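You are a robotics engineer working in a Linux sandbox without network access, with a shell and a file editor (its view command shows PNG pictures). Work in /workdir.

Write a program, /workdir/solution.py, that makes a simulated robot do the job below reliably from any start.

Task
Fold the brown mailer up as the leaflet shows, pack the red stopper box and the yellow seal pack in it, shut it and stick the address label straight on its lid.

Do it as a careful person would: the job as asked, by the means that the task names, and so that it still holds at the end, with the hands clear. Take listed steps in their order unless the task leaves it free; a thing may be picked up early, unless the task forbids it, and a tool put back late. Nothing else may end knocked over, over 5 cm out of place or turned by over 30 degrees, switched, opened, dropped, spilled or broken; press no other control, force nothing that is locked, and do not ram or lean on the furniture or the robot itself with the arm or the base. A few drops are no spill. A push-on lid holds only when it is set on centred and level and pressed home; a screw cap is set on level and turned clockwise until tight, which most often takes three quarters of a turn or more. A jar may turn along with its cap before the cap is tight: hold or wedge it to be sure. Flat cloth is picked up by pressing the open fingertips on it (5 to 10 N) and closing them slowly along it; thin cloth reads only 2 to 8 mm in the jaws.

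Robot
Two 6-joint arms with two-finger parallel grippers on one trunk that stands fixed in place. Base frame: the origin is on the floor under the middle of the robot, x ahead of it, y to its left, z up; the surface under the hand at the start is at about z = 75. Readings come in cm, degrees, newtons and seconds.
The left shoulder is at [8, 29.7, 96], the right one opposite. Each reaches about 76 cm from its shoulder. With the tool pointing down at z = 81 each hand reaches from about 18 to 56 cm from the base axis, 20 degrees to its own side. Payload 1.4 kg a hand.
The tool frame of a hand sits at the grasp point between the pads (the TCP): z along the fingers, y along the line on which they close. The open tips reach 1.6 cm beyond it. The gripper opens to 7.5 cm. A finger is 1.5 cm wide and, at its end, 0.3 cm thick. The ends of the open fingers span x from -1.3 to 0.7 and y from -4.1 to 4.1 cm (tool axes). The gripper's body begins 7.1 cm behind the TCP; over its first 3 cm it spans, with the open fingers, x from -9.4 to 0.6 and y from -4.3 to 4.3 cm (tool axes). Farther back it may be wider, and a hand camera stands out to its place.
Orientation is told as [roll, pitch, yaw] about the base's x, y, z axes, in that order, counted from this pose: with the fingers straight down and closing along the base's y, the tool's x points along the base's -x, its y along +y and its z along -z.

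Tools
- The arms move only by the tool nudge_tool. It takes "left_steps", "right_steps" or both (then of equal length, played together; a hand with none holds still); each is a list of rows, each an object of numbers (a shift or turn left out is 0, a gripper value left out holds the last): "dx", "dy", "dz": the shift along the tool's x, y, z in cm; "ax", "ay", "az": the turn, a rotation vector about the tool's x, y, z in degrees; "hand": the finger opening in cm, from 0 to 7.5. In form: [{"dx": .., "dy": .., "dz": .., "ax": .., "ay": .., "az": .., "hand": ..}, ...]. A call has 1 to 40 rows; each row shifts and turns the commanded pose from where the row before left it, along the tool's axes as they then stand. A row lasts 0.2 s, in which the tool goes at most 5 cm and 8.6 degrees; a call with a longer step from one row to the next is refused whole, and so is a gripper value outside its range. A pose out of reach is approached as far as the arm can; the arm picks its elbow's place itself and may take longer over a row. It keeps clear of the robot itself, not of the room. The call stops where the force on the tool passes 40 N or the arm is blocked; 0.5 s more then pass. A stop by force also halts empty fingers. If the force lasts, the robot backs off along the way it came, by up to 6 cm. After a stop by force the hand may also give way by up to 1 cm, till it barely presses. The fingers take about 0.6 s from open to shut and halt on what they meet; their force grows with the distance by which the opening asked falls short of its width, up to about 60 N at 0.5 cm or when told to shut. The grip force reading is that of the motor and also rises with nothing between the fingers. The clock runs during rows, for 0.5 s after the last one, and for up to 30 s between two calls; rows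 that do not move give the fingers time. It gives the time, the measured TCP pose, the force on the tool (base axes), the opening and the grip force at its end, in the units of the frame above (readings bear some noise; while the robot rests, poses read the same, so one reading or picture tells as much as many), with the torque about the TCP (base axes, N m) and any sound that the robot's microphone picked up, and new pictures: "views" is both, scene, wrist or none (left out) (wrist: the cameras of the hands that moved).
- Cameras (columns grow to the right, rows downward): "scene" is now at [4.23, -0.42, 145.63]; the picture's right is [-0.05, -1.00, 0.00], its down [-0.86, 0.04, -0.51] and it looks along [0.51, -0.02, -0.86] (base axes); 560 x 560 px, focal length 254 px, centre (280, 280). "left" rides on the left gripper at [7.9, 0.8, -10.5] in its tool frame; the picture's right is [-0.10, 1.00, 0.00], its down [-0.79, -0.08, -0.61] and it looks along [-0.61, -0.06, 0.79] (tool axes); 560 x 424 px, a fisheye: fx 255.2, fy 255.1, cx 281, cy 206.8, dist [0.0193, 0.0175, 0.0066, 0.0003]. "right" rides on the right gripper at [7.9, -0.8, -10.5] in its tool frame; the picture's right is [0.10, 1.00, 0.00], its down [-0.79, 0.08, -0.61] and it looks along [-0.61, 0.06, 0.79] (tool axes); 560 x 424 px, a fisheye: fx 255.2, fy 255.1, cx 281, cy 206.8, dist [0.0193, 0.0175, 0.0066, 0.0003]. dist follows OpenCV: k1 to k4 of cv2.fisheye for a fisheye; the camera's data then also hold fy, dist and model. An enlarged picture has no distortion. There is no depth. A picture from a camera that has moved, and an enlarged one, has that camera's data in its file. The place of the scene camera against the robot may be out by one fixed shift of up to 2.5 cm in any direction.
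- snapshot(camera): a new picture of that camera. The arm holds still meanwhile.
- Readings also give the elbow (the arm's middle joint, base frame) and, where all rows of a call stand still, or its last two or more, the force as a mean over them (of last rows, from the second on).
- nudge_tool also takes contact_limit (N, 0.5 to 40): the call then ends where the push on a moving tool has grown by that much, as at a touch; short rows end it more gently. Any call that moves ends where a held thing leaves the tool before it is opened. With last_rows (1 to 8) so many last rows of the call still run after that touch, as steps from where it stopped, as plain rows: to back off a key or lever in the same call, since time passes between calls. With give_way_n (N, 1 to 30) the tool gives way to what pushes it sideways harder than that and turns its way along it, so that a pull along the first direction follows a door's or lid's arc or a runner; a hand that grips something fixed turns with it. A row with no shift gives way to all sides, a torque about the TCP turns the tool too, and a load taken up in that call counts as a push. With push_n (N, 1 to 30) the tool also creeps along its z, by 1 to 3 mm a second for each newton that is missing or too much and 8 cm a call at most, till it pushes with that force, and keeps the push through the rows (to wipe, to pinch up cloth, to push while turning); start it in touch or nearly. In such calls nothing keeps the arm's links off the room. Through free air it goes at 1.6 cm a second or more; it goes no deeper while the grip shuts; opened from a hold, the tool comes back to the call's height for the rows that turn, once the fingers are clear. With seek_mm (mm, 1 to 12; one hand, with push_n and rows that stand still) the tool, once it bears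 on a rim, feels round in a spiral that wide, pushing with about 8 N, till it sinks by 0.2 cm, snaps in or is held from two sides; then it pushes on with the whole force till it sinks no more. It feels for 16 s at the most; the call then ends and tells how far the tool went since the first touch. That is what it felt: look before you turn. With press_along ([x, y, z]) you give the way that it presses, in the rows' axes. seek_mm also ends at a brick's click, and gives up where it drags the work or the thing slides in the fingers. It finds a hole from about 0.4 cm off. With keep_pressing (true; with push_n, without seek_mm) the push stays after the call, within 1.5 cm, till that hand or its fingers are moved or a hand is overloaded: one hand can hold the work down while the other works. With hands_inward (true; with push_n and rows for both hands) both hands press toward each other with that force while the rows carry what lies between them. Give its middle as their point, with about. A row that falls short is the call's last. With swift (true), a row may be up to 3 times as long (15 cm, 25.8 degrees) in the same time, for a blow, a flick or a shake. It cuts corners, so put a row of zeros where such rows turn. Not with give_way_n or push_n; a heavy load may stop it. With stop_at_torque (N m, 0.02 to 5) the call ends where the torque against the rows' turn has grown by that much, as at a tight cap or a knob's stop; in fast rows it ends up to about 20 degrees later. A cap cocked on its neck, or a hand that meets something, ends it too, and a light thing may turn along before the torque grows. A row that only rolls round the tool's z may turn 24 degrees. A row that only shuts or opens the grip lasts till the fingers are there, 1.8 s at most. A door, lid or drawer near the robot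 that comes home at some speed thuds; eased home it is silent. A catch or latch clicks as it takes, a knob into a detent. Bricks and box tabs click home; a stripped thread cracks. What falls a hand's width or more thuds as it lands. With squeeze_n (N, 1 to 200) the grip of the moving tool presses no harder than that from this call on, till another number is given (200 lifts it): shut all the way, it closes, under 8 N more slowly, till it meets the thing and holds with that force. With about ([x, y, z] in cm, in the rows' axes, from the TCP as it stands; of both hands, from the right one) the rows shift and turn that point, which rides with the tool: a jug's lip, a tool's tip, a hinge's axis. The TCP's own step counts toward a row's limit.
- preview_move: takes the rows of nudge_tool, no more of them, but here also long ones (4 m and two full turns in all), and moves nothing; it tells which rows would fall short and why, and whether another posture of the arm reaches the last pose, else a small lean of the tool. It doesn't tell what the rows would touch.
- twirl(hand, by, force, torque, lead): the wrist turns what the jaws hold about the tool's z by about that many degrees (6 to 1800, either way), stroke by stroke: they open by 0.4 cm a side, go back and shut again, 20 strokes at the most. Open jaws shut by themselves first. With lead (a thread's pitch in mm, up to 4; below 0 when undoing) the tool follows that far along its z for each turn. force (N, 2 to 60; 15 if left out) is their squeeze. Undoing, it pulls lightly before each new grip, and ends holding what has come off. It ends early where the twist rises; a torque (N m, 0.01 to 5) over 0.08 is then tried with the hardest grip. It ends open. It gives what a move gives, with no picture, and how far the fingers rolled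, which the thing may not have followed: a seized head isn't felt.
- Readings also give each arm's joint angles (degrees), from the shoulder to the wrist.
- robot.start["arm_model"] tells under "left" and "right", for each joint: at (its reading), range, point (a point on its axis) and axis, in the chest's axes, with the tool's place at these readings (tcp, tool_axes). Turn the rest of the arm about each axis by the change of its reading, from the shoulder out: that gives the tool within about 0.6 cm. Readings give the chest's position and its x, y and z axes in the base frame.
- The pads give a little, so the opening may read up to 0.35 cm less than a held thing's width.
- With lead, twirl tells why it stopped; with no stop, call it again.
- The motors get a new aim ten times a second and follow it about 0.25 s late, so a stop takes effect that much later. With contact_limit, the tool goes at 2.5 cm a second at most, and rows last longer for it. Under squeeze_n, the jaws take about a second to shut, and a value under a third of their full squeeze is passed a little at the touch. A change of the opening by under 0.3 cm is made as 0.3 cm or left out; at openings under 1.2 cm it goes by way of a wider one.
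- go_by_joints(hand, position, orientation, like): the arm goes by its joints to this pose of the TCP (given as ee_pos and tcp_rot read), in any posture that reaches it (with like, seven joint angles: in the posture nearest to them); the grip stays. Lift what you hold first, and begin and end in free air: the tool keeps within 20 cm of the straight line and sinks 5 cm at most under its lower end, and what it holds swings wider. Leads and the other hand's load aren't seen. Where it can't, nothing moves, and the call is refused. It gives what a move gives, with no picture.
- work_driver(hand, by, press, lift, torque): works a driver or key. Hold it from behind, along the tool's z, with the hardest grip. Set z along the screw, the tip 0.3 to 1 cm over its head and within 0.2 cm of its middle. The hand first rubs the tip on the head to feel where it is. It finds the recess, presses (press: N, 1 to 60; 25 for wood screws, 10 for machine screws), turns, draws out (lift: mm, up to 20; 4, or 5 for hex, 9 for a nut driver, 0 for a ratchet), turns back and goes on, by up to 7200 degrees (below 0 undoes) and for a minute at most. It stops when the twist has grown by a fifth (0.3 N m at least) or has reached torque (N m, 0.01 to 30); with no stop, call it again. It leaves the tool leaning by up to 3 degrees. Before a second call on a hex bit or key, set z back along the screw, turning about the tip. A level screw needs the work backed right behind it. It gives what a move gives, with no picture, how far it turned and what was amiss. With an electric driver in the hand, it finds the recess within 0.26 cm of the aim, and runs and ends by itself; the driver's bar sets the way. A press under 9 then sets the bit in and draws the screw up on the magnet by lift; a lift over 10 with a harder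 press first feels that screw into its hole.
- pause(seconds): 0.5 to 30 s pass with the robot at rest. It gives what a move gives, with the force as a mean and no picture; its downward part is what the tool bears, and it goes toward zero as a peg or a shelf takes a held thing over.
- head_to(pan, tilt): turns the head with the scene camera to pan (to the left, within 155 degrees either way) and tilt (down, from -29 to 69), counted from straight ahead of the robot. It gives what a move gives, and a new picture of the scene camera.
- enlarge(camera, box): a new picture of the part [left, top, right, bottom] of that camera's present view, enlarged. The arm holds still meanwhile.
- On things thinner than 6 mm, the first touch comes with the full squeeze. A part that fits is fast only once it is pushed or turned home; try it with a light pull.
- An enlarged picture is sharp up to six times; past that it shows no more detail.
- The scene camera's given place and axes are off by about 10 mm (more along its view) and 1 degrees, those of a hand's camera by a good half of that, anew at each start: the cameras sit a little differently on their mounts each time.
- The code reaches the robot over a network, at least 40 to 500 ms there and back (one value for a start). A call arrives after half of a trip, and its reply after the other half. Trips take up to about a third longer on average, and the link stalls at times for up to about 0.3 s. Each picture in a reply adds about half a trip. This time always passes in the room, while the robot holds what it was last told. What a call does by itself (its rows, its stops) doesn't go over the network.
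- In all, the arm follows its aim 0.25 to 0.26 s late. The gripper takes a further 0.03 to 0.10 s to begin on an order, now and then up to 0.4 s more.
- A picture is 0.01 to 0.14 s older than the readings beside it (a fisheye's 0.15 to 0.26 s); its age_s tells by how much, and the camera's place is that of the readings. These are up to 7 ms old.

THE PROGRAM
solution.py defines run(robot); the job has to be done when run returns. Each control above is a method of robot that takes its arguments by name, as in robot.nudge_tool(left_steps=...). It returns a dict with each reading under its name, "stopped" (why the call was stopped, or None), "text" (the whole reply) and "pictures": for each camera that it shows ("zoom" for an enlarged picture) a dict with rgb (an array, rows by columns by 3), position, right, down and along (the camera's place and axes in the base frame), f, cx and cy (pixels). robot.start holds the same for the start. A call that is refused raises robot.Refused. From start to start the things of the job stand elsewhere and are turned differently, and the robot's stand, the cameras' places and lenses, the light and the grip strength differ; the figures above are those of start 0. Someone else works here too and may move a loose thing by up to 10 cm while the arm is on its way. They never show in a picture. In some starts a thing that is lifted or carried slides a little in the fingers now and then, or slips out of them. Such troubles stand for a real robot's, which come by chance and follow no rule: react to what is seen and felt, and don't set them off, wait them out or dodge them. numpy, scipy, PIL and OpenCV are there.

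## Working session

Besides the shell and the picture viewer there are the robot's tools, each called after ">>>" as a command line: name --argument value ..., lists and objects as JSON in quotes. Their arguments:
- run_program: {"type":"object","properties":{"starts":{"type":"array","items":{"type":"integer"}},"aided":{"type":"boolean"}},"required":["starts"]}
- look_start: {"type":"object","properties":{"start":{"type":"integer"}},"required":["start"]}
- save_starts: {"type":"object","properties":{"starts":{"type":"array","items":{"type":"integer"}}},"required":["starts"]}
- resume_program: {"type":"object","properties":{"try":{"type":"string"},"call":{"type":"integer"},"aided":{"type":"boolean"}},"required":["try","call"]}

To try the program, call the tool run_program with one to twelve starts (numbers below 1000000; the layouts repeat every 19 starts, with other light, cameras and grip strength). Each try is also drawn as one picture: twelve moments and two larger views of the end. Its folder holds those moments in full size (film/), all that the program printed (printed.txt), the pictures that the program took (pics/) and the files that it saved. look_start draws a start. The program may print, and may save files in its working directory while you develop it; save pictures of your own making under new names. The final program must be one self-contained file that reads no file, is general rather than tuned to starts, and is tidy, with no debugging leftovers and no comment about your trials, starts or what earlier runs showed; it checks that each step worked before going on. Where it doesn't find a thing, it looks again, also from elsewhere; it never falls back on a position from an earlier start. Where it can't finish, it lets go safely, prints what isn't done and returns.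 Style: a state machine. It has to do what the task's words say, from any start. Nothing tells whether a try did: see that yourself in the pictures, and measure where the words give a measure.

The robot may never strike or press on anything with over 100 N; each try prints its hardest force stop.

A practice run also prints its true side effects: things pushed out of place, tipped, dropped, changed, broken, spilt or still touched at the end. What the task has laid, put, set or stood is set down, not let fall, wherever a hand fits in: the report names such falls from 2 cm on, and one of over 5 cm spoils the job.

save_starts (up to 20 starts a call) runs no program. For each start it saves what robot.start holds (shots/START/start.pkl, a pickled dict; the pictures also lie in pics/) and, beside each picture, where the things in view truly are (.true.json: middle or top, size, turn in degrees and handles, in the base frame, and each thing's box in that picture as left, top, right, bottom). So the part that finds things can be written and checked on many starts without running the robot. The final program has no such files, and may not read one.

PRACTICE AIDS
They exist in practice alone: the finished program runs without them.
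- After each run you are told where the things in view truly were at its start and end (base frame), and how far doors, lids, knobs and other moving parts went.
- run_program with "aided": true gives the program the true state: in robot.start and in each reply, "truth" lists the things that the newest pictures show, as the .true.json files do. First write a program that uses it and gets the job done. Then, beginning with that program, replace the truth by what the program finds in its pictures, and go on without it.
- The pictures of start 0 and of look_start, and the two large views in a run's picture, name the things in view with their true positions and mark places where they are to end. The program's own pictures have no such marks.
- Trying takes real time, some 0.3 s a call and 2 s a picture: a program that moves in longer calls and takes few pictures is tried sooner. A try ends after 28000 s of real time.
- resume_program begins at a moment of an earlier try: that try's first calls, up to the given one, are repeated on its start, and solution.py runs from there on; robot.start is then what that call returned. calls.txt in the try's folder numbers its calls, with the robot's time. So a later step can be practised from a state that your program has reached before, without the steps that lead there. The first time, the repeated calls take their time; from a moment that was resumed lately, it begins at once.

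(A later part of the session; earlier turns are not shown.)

```bash
cd /workdir/dev; ls -la; wc -l core.py exp0.py f2.py sim.py t4.py
```

```text
total 1904
drwxr-xr-x 2 agent agent    4096 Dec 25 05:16 .
drwxr-xr-x 7 agent agent    4096 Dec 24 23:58 ..
-rw-r--r-- 1 agent agent 1739762 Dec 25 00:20 blank.png
-rw-r--r-- 1 agent agent   10893 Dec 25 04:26 core.py
-rw-r--r-- 1 agent agent    2595 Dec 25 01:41 dry.py
-rw-r--r-- 1 agent agent     467 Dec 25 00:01 e1.py
-rw-r--r-- 1 agent agent    2052 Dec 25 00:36 e2.py
-rw-r--r-- 1 agent agent    3151 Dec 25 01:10 e3.py
-rw-r--r-- 1 agent agent    1939 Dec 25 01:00 e4.py
-rw-r--r-- 1 agent agent    5212 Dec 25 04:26 exp0.py
-rw-r--r-- 1 agent agent   10290 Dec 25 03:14 f1.py
-rw-r--r-- 1 agent agent   17680 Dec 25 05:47 f2.py
-rw-r--r-- 1 agent agent    3067 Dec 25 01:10 fitg.py
-rw-r--r-- 1 agent agent    1194 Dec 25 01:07 fitg2.py
-rw-r--r-- 1 agent agent    1135 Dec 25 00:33 fitk.py
-rwxr-xr-x 1 agent agent     104 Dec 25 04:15 flt.sh
-rw-r--r-- 1 agent agent      84 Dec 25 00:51 fp.py
-rw-r--r-- 1 agent agent    7457 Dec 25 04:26 geom.py
-rw-r--r-- 1 agent agent    2535 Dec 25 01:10 guard.py
-rw-r--r-- 1 agent agent     308 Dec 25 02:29 lay.py
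-rwxr-xr-x 1 agent agent     236 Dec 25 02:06 lg.sh
-rwxr-xr-x 1 agent agent     985 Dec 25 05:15 ls.sh
-rw-r--r-- 1 agent agent    1002 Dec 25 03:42 mk.py
-rw-r--r-- 1 agent agent     900 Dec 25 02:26 mont.py
-rw-r--r-- 1 agent agent     817 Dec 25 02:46 rd.py
-rw-r--r-- 1 agent agent     618 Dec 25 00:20 rect.py
-rwxr-xr-x 1 agent agent     207 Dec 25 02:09 sh.sh
-rw-r--r-- 1 agent agent     115 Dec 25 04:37 sh2.sh
-rw-r--r-- 1 agent agent   13861 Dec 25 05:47 sim.py
-rwxr-xr-x 1 agent agent     178 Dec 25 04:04 t.sh
-rw-r--r-- 1 agent agent     310 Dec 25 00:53 t3.py
-rw-r--r-- 1 agent agent    1371 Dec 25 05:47 t4.py
-rw-r--r-- 1 agent agent     489 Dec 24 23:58 t_kin.py
-rw-r--r-- 1 agent agent    1118 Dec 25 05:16 tabs.py
-rw-r--r-- 1 agent agent    1376 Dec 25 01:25 top.py
-rw-r--r-- 1 agent agent    1706 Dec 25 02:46 x1.py
-rw-r--r-- 1 agent agent    1875 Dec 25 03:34 x2.py
  260 core.py
   90 exp0.py
  270 f2.py
  159 sim.py
   22 t4.py
  801 total
```

```bash
cd /workdir/dev; cat core.py
```

```text
import numpy as np
import cv2
from scipy.spatial.transform import Rotation
from scipy.optimize import least_squares
from scipy import ndimage
from scipy.spatial import cKDTree
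from scipy.spatial.distance import cdist

SIDE = {"left": 1, "right": -1}
OTHER = {"left": "right", "right": "left"}
DOWN = np.diag([-1.0, 1.0, -1.0])
EX, EY, EZ = np.eye(3)


def vec(*a):
    return np.array(a, float)


def unit(v):
    return np.asarray(v, float) / np.linalg.norm(v)


def turn(axis, degrees):
    return cv2.Rodrigues(np.asarray(axis, float) * np.radians(degrees))[0]


def rotvec(R):
    return Rotation.from_matrix(R).as_rotvec(degrees=True)


def from_rotvec(v):
    return Rotation.from_rotvec(v, degrees=True).as_matrix()


def from_rpy(rpy):
    return Rotation.from_euler("xyz", rpy, degrees=True).as_matrix() @ DOWN


def to_rpy(R):
    return Rotation.from_matrix(R @ DOWN).as_euler("xyz", degrees=True)


def wrap(a):
    return (a + 180.0) % 360.0 - 180.0


def axes(z, x):
    """Tool axes with the fingers along z and the tool's x as near to x as can be."""
    z = unit(z)
    x = unit(np.asarray(x, float) - z * np.dot(x, z))
    return np.column_stack([x, np.cross(z, x), z])


JOINT_LOW = vec(-148, -88, 2, -88, 2, -118)
JOINT_HIGH = vec(173, 118, 175, 88, 178, 118)


def joints_for(hand, p, R):
    """Joint angles that put the TCP at p with axes R, and the least room (degrees) to a limit."""
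    s = SIDE[hand]
    w = p - 16.63 * R[:, 2] - 4.4 * R[:, 0] - vec(6, 30 * s, 96)
    az = np.arctan2(w[1], w[0])
    radial, lateral = vec(np.cos(az), np.sin(az), 0), vec(-np.sin(az), np.cos(az), 0)
    z = R[:, 2]
    q6 = np.arccos(np.clip(-s * z @ lateral, -1, 1))
    pitch = np.arctan2(z @ radial, z[2]) % (2 * np.pi)
    x0 = radial * np.cos(pitch) - EZ * np.sin(pitch)
    q7 = s * np.arctan2(-np.cross(x0, R[:, 0]) @ z, x0 @ R[:, 0])
    r, h = w @ radial - 2 - 7.4 * np.sin(pitch), w[2] - 7.4 * np.cos(pitch)
    upper, fore, bend = 26.4, np.hypot(24.5, 6), np.arctan2(6, 24.5)
    d = np.hypot(r, h)
    c = (d * d - upper ** 2 - fore ** 2) / (2 * upper * fore)
    elbow = np.arccos(np.clip(c, -1, 1))
    q2 = np.arctan2(r, h) - np.arctan2(fore * np.sin(elbow), upper + fore * np.cos(elbow))
    q4 = elbow + bend
    q = np.degrees([-s * az, q2, q4, pitch - q2 - q4, q6, q7])
    room = min((q - JOINT_LOW).min(), (JOINT_HIGH - q).min(), (upper + fore - d) * 10)
    return q, room


def chain(hand, q):
    """Points on and axes of the six joints, and the TCP's place and axes."""
    s = SIDE[hand]
    steps = (vec(6, 30 * s, 96), vec(2, 0, 0), vec(0, 0, 26.4), vec(-6, 0, 24.5), vec(0, 0, 7.4), vec(0, 0, 0))
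    hinges = (-s * EZ, EY, EY, EY, -s * EX, EY)
    p, R, points, dirs = np.zeros(3), np.eye(3), [], []
    for step, hinge, angle in zip(steps, hinges, q):
        p = p + R @ step
        points.append(p)
        dirs.append(R @ hinge)
        R = R @ turn(hinge, angle)
    return np.array(points), np.array(dirs), p + R @ vec(4.4, -16.63 * s, 0), R @ axes(-s * EY, EX)


STIFFNESS = vec(80, 80, 80, 10, 10, 10)


def pushing(hand, p, R, force, point):
    """The pose to ask for, so that the soft arm stands at (p, R) and pushes with force at point."""
    q, _ = joints_for(hand, p, R)
    points, dirs, p0, R0 = chain(hand, q)
    torque = np.cross(dirs, (point - points) / 100) @ force
    _, _, p1, R1 = chain(hand, q + np.degrees(torque / STIFFNESS))
    return p + p1 - p0, R1 @ R0.T @ R


TABLE = 75.0
CARD = 0.25
TIP = vec(0, 0, 1.6)


def rectangle(u0, u1, v0, v1):
    return [(u0, v0), (u1, v0), (u1, v1), (u0, v1)]


def cut_out():
    """The blank's panels: parent, a point on the crease, its axis and the outline (u to the lid, v to the left)."""
    tuck = [(25.24, 8.25), (29.6, 8.25), (31.15, 7.6), (31.8, 6.05)]
    ear = [(6.45, 9.48), (6.45, 14.75), (6.8, 15.1), (11.4, 15.1), (12.8, 12.65), (13, 9.48)]
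    wing = [(13.5, 8.7), (14.1, 10.7), (15.3, 12.2), (16.9, 13.7), (18.6, 14.85), (22.4, 14.85), (24.55, 8.7)]
    panels = {
        "base": (None, (0, 0), EX, rectangle(-6.15, 6.15, -9.83, 9.83)),
        "front wall": ("base", (-6.15, 0), EY, rectangle(-13.15, -6.15, -9.48, 9.48)),
        "back wall": ("base", (6.15, 0), -EY, rectangle(6.15, 13.23, -9.48, 9.48)),
        "lid": ("back wall", (13.23, 0), -EY, rectangle(13.23, 25.24, -8.7, 8.7)),
        "tuck flap": ("lid", (25.24, 0), -EY, tuck + [(u, -v) for u, v in tuck[::-1]]),
    }
    for hand, s in SIDE.items():
        for name, parent, v0, outline in (
                ("front ear", "front wall", 9.48, [(-u, v) for u, v in ear]),
                ("back ear", "back wall", 9.48, ear),
                ("lid wing", "lid", 8.7, wing),
                ("outer wall", "base", 9.83, rectangle(-6.27, 6.27, 9.83, 16.92)),
                ("wall top", hand + " outer wall", 16.92, rectangle(-5.85, 5.85, 16.92, 17.6)),
                ("inner wall", hand + " wall top", 17.6, [(-5.85, 17.6), (5.85, 17.6), (5.55, 24.35), (-5.55, 24.35)])):
            panels[f"{hand} {name}"] = (parent, (0, s * v0), s * EX, [(u, s * v) for u, v in outline])
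    return {name: (parent, vec(*point, 0), axis, np.c_[outline, np.zeros(len(outline))])
            for name, (parent, point, axis, outline) in panels.items()}


PANELS = cut_out()


def fill(outline, step=1.2):
    """Points all over a flat outline."""
    low, high = outline.min(0), outline.max(0)
    grid = [(u, v, 0) for u in np.arange(low[0], high[0], step) for v in np.arange(low[1], high[1], step)]
    shape = outline[:, :2].astype(np.float32)
    inside = [p for p in grid if cv2.pointPolygonTest(shape, (float(p[0]), float(p[1])), False) > 0]
    rim = [np.linspace(a, b, int(np.linalg.norm(b - a) / step) + 2) for a, b in zip(outline, np.roll(outline, -1, 0))]
    return np.vstack([np.reshape(inside, (-1, 3))] + rim)


FILLED = {name: fill(panel[3]) for name, panel in PANELS.items()}


def placements(origin, M, angles):
    """For each panel, the turn and shift that take it from the flat blank into the room."""
    placed = {"base": (M, origin + M[:, 2] * CARD / 2)}
    for name, (parent, point, axis, _) in list(PANELS.items())[1:]:
        R, t = placed[parent]
        bend = turn(axis, angles.get(name, 0))
        placed[name] = (R @ bend, t + R @ (point - bend @ point))
    return placed


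def block_points(centre, yaw, size):
    """Points on the top and the sides of a block that stands on the table."""
    a, b, height = size
    top = fill(np.c_[rectangle(-a / 2, a / 2, -b / 2, b / 2), np.zeros(4)], 1.5)
    rim = top[(np.abs(top[:, 0]) > a / 2 - 0.01) | (np.abs(top[:, 1]) > b / 2 - 0.01)]
    points = np.vstack([top + EZ * height] + [rim + EZ * z for z in np.arange(1, height - 0.5, 1.5)])
    return points @ turn(EZ, yaw).T + vec(*centre[:2], TABLE)


def hand_balls(opening):
    """Balls (x, y, z, radius in tool axes) that cover the fingers, the body and the camera."""
    balls = []
    for s in (1, -1):
        for z, thick in ((1.2, 0.3), (0, 0.6), (-1.5, 0.9), (-3.2, 1.6), (-5, 2.4), (-7, 2.8)):
            radius = max(0.5, thick / 2)
            for x in np.linspace(0.6 - radius, z - 2.2 + radius, int((2.8 - z) / (1.6 * radius)) + 1):
                balls.append((x, s * (opening + thick) / 2, z, radius))
    balls += [(x, y, -9, 1.9) for x in np.linspace(-7.8, -1, 4) for y in (-2.8, 0, 2.8)]
    balls += [(-4.4, 0, z, 3.3) for z in (-12, -15)]
    balls += [(2, 0, -11, 1), (4, 0, -11, 1), (6, 0, -11, 1), (8.6, 0, -11.3, 2.7)]
    return np.array(balls)


def arm_balls(hand, q, opening):
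    """Centres and radii of balls that cover the hand, the wrist and the arm, in this order."""
    points, _, p, R = chain(hand, q)
    balls = hand_balls(opening)
    links = [np.linspace(points[5], points[3], 3), np.linspace(points[3], points[2], 7)[1:],
             np.linspace(points[2], points[1], 7)[1:]]
    centres = np.vstack([p + balls[:, :3] @ R.T] + links)
    return centres, np.r_[balls[:, 3], [3.8] * 3, [3.7] * 12]


def own_room(centres, radii, hand):
    """How far an arm's balls keep from the robot's deck, its shoulder and its own upper arm."""
    moving, size = centres[:-6], radii[:-6]
    dx, dz = moving[:, 0] - 13.5, moving[:, 2] - 84
    deck = np.hypot(np.maximum(dx, 0), np.maximum(dz, 0)) + np.minimum(np.maximum(dx, dz), 0) - size
    fixed = np.vstack([centres[-6:], vec(6, 30 * SIDE[hand], 88)])
    arm = cdist(moving[:-6], fixed).min(1) - size[:-6] - 3.7
    return min(deck.min() - 2.5, arm.min() - 1)


class Obstacles:
    """What one arm has to keep clear of."""

    def __init__(self, hand, points, other_arm):
        self.hand, self.tree, self.other_arm = hand, cKDTree(points), other_arm

    def room(self, q, opening):
        centres, radii = arm_balls(self.hand, q, opening)
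        things = (self.tree.query(centres, distance_upper_bound=12)[0] - radii).min()
        table = (centres[:, 2] - radii).min() - TABLE
        others, sizes = self.other_arm
        arms = (cdist(centres, others) - radii[:, None] - sizes).min() - 1.5
        return min(things, table, arms, own_room(centres, radii, self.hand), 8)

    def route(self, start, goal, opening, want=3.0):
        """Joint angles to pass on the way from start to goal, and by how much the route is too tight."""
        ends = [(q, chain(self.hand, q), self.room(q, opening)) for q in (start, goal)]

        def pinch(a, b, give_up):
            worst = 0
            steps = np.linspace(a, b, int(np.abs(b - a).max() / 4) + 3)
            for q in steps[np.argsort(np.abs(np.linspace(-1, 1, len(steps))))]:
                need = min([want] + [room - 0.3 + np.abs(q - end).max() / 12 for end, _, room in ends])
                worst = max(worst, need - self.room(q, opening))
                if worst >= give_up:
                    break
            return worst

        best, least = [start, goal], pinch(start, goal, np.inf)
        chance = np.random.default_rng(0)
        for attempt in range(150):
            if least <= 0:
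                break
            spread = 4 + attempt / 8
            vias = []
            for _, (_, _, p, R), _ in ends:
                shift = chance.normal(0, spread / 2, 3) + vec(0, SIDE[self.hand] * 0.4, 0.7) * spread
                q, room = joints_for(self.hand, p + shift - R[:, 2] * chance.uniform(0, spread), R)
                if room > 4 and chance.random() < 0.75:
                    vias.append(q)
            if len(vias) < 2 and attempt % 2:
                middle = np.mean([start, goal], 0) + chance.normal(0, 2 * spread, 6)
                vias = [np.clip(middle, JOINT_LOW + 8, JOINT_HIGH - 8)]
            route, worst = [start] + vias + [goal], 0
            for a, b in zip(route, route[1:]):
                worst = max(worst, pinch(a, b, least))
                if worst >= least:
                    break
            else:
                best, least = route, worst
        return best, least
```

```bash
cd /workdir/dev; cat exp0.py
```

```text
import pickle,time
class Rig:
    def __init__(s,robot):
        s.skip=0;s.angles={};s.fixed=[];s.robot=robot;s.now=robot.start;s.log=[]
        s.cmd={h:s.pose(h) for h in SIDE}
    def pose(s,h): return np.array(s.now[h+'_ee_pos']),from_rpy(s.now[h+'_tcp_rot'])
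    def call(s,name,**k):
        t=time.time()
        r=getattr(s.robot,name)(**k);s.now={**{a:b for a,b in s.now.items() if a.startswith(('left_','right_'))},**r}
        s.log.append((name,k,s.now,dict(s.cmd)))
        for a,b in r.items():
            if any(w in (a+str(b)[:80]).lower() for w in ('click','sound','heard','thud')) and a not in ('text','truth','pictures'): s.note('   !!',len(s.log)+s.skip,a,b);s.heard=b
        return s.now
    def note(s,*a): print(*a,file=open('log.txt','a'))
    def save(s): pickle.dump(s.log,open('log.pkl','wb'))
    def move(s,goals,speed=3.0,spin=7.0,**opt):
        # goals: hand -> list of (p,R,opening)
        m=max(len(g) for g in goals.values());rows={h:[] for h in goals};idx=[]
        for k in range(m):
            n=1
            for h,g in goals.items():
                if k<len(g):
                    p,R=s.cmd[h];n=max(n,np.linalg.norm(g[k][0]-p)/speed,np.linalg.norm(rotvec(R.T@g[k][1]))/spin)
            n=int(np.ceil(n));idx+=[k]*n
            for h,g in goals.items():
                p,R=s.cmd[h];p1,R1,o=g[k] if k<len(g) else (p,R,None)
                rv=rotvec(R.T@R1)/n
                for i in range(n):
                    d=R.T@(p1-p)/n
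                    row=dict(zip(('dx','dy','dz','ax','ay','az'),map(float,np.r_[d,rv])))
                    if o is not None: row['hand']=float(o)
                    rows[h].append(row);R=R@from_rotvec(rv)
                s.cmd[h]=(np.array(p1,float),R1)
        N=len(next(iter(rows.values())))
        for i in range(0,N,40):
            r=s.call('nudge_tool',**{h+'_steps':v[i:i+40] for h,v in rows.items()},**opt)
            short=[v for k,v in r.items() if 'out of reach' in k]
            if r['stopped'] or short:
                s.note('   !! STOPPED',len(s.log)+s.skip,str(r['stopped'])[:70],str(short)[:200])
                for h in goals: s.cmd[h]=s.pose(h)
                if 'left the tool' in str(r['stopped']):
                    k=idx[i+int(r['stopped'].split()[3].strip(':'))-1];return s.move({h:g[k:] or g[-1:] for h,g in goals.items()},speed,spin,**opt)
                s.stops=getattr(s,'stops',0)+1
                if s.stops>3: raise SystemExit
                break
        for h in goals:
            p,R=s.pose(h)
            s.note(len(s.log)+s.skip,h,'t',r['time'],'at',np.round(p,2),'err',np.round(p-s.cmd[h][0],2),np.round(rotvec(R@s.cmd[h][1].T),1),'F',r[h+'_ft_force'],'o',r[h+'_opening'],'room',round(joints_for(h,p,R)[1]))
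        return r
    def zoom(s,p,size,cam='scene'):
        c=s.scene;d=np.array(p)-c['position']
        u=c['cx']+c['f']*(d@c['right'])/(d@c['along']);v=c['cy']+c['f']*(d@c['down'])/(d@c['along'])
        k=size/2*c['f']/(d@c['along'])
        return s.call('enlarge',camera='scene',box=[int(u-k),int(v-k),int(u-k)+int(2*k),int(v-k)+int(2*k)])
    def head(s,pan,tilt): s.scene=s.call('head_to',pan=pan,tilt=tilt)['pictures']['scene']
    def jpath(s,h,p,R,o=None,start=None):
        p0,R0=start or s.cmd[h]
        q0,_=joints_for(h,p0,R0);q1,room=joints_for(h,p,R)
        if room<1: s.note('NOT REACHABLE',h,p,np.round(q1))
        k=OTHER[h];P=placements(*s.box,s.angles);pts=[FILLED[n]@R_.T+t for n,(R_,t) in P.items()]+s.fixed
        O=Obstacles(h,np.vstack(pts),arm_balls(k,joints_for(k,*s.pose(k))[0],s.now[k+'_opening']))
        t=time.time();route,bad=O.route(q0,q1,s.now[h+'_opening'] if o is None else o);W=[]
        if bad>0 or len(route)>2: s.note('   route',len(route),round(bad,1),round(time.time()-t,1))
        for q0,q1 in zip(route,route[1:]):
            n=max(1,int(np.abs(q1-q0).max()/5))
            while True:
                out=[chain(h,q0+(q1-q0)*k/n)[2:] for k in range(n+1)]
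                if all(np.linalg.norm(a[0]-b[0])<2.9 and np.linalg.norm(rotvec(a[1].T@b[1]))<6.9 for a,b in zip(out,out[1:])): break
                n+=1
            W+=[(a,b,o) for a,b in out[1:]]
        return W[:-1]+[(np.array(p,float),R,o)]
    def truth(s):
        out=[]
        for t in s.now.get('truth',[]):
            n=t['name'].replace('brown mailer','').strip()
            if n=='address label' and not s.fixed: s.fixed=[block_points(vec(*t['centre'])+turn(EZ,t['yaw']+90)@EX*4.2,t['yaw'],(12,12,7.5))]
            if 'now' in t:
                s.angles[n]=t['now']
                if abs(t['now'])>0.5: out.append('%s %.0f'%(n,t['now']))
            elif n=='': out.append('M %s %s %s'%(t['centre'],t['yaw'],t['tilt']))
        s.note('   T',len(s.log)+s.skip,'; '.join(out))
TIP=vec(0,0,1.6)
def at(tip,R,o=None,off=TIP): return (np.array(tip,float)-R@off,R,o)
def push(h,tip,R,F,o=None,off=TIP):
    p,R=pushing(h,np.array(tip,float)-R@off,R,np.array(F,float),np.array(tip,float));return p,R,o
def frame(g):
    th={t['name'].replace('brown mailer','').strip():t for t in g.now['truth']}
    m=th[''];a=m['yaw']+90
    return vec(*m['centre'][:2],75.0),turn(EZ,a)
def best(h,p,Rs): return max(Rs,key=lambda R:joints_for(h,p-R@TIP,R)[1])
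```

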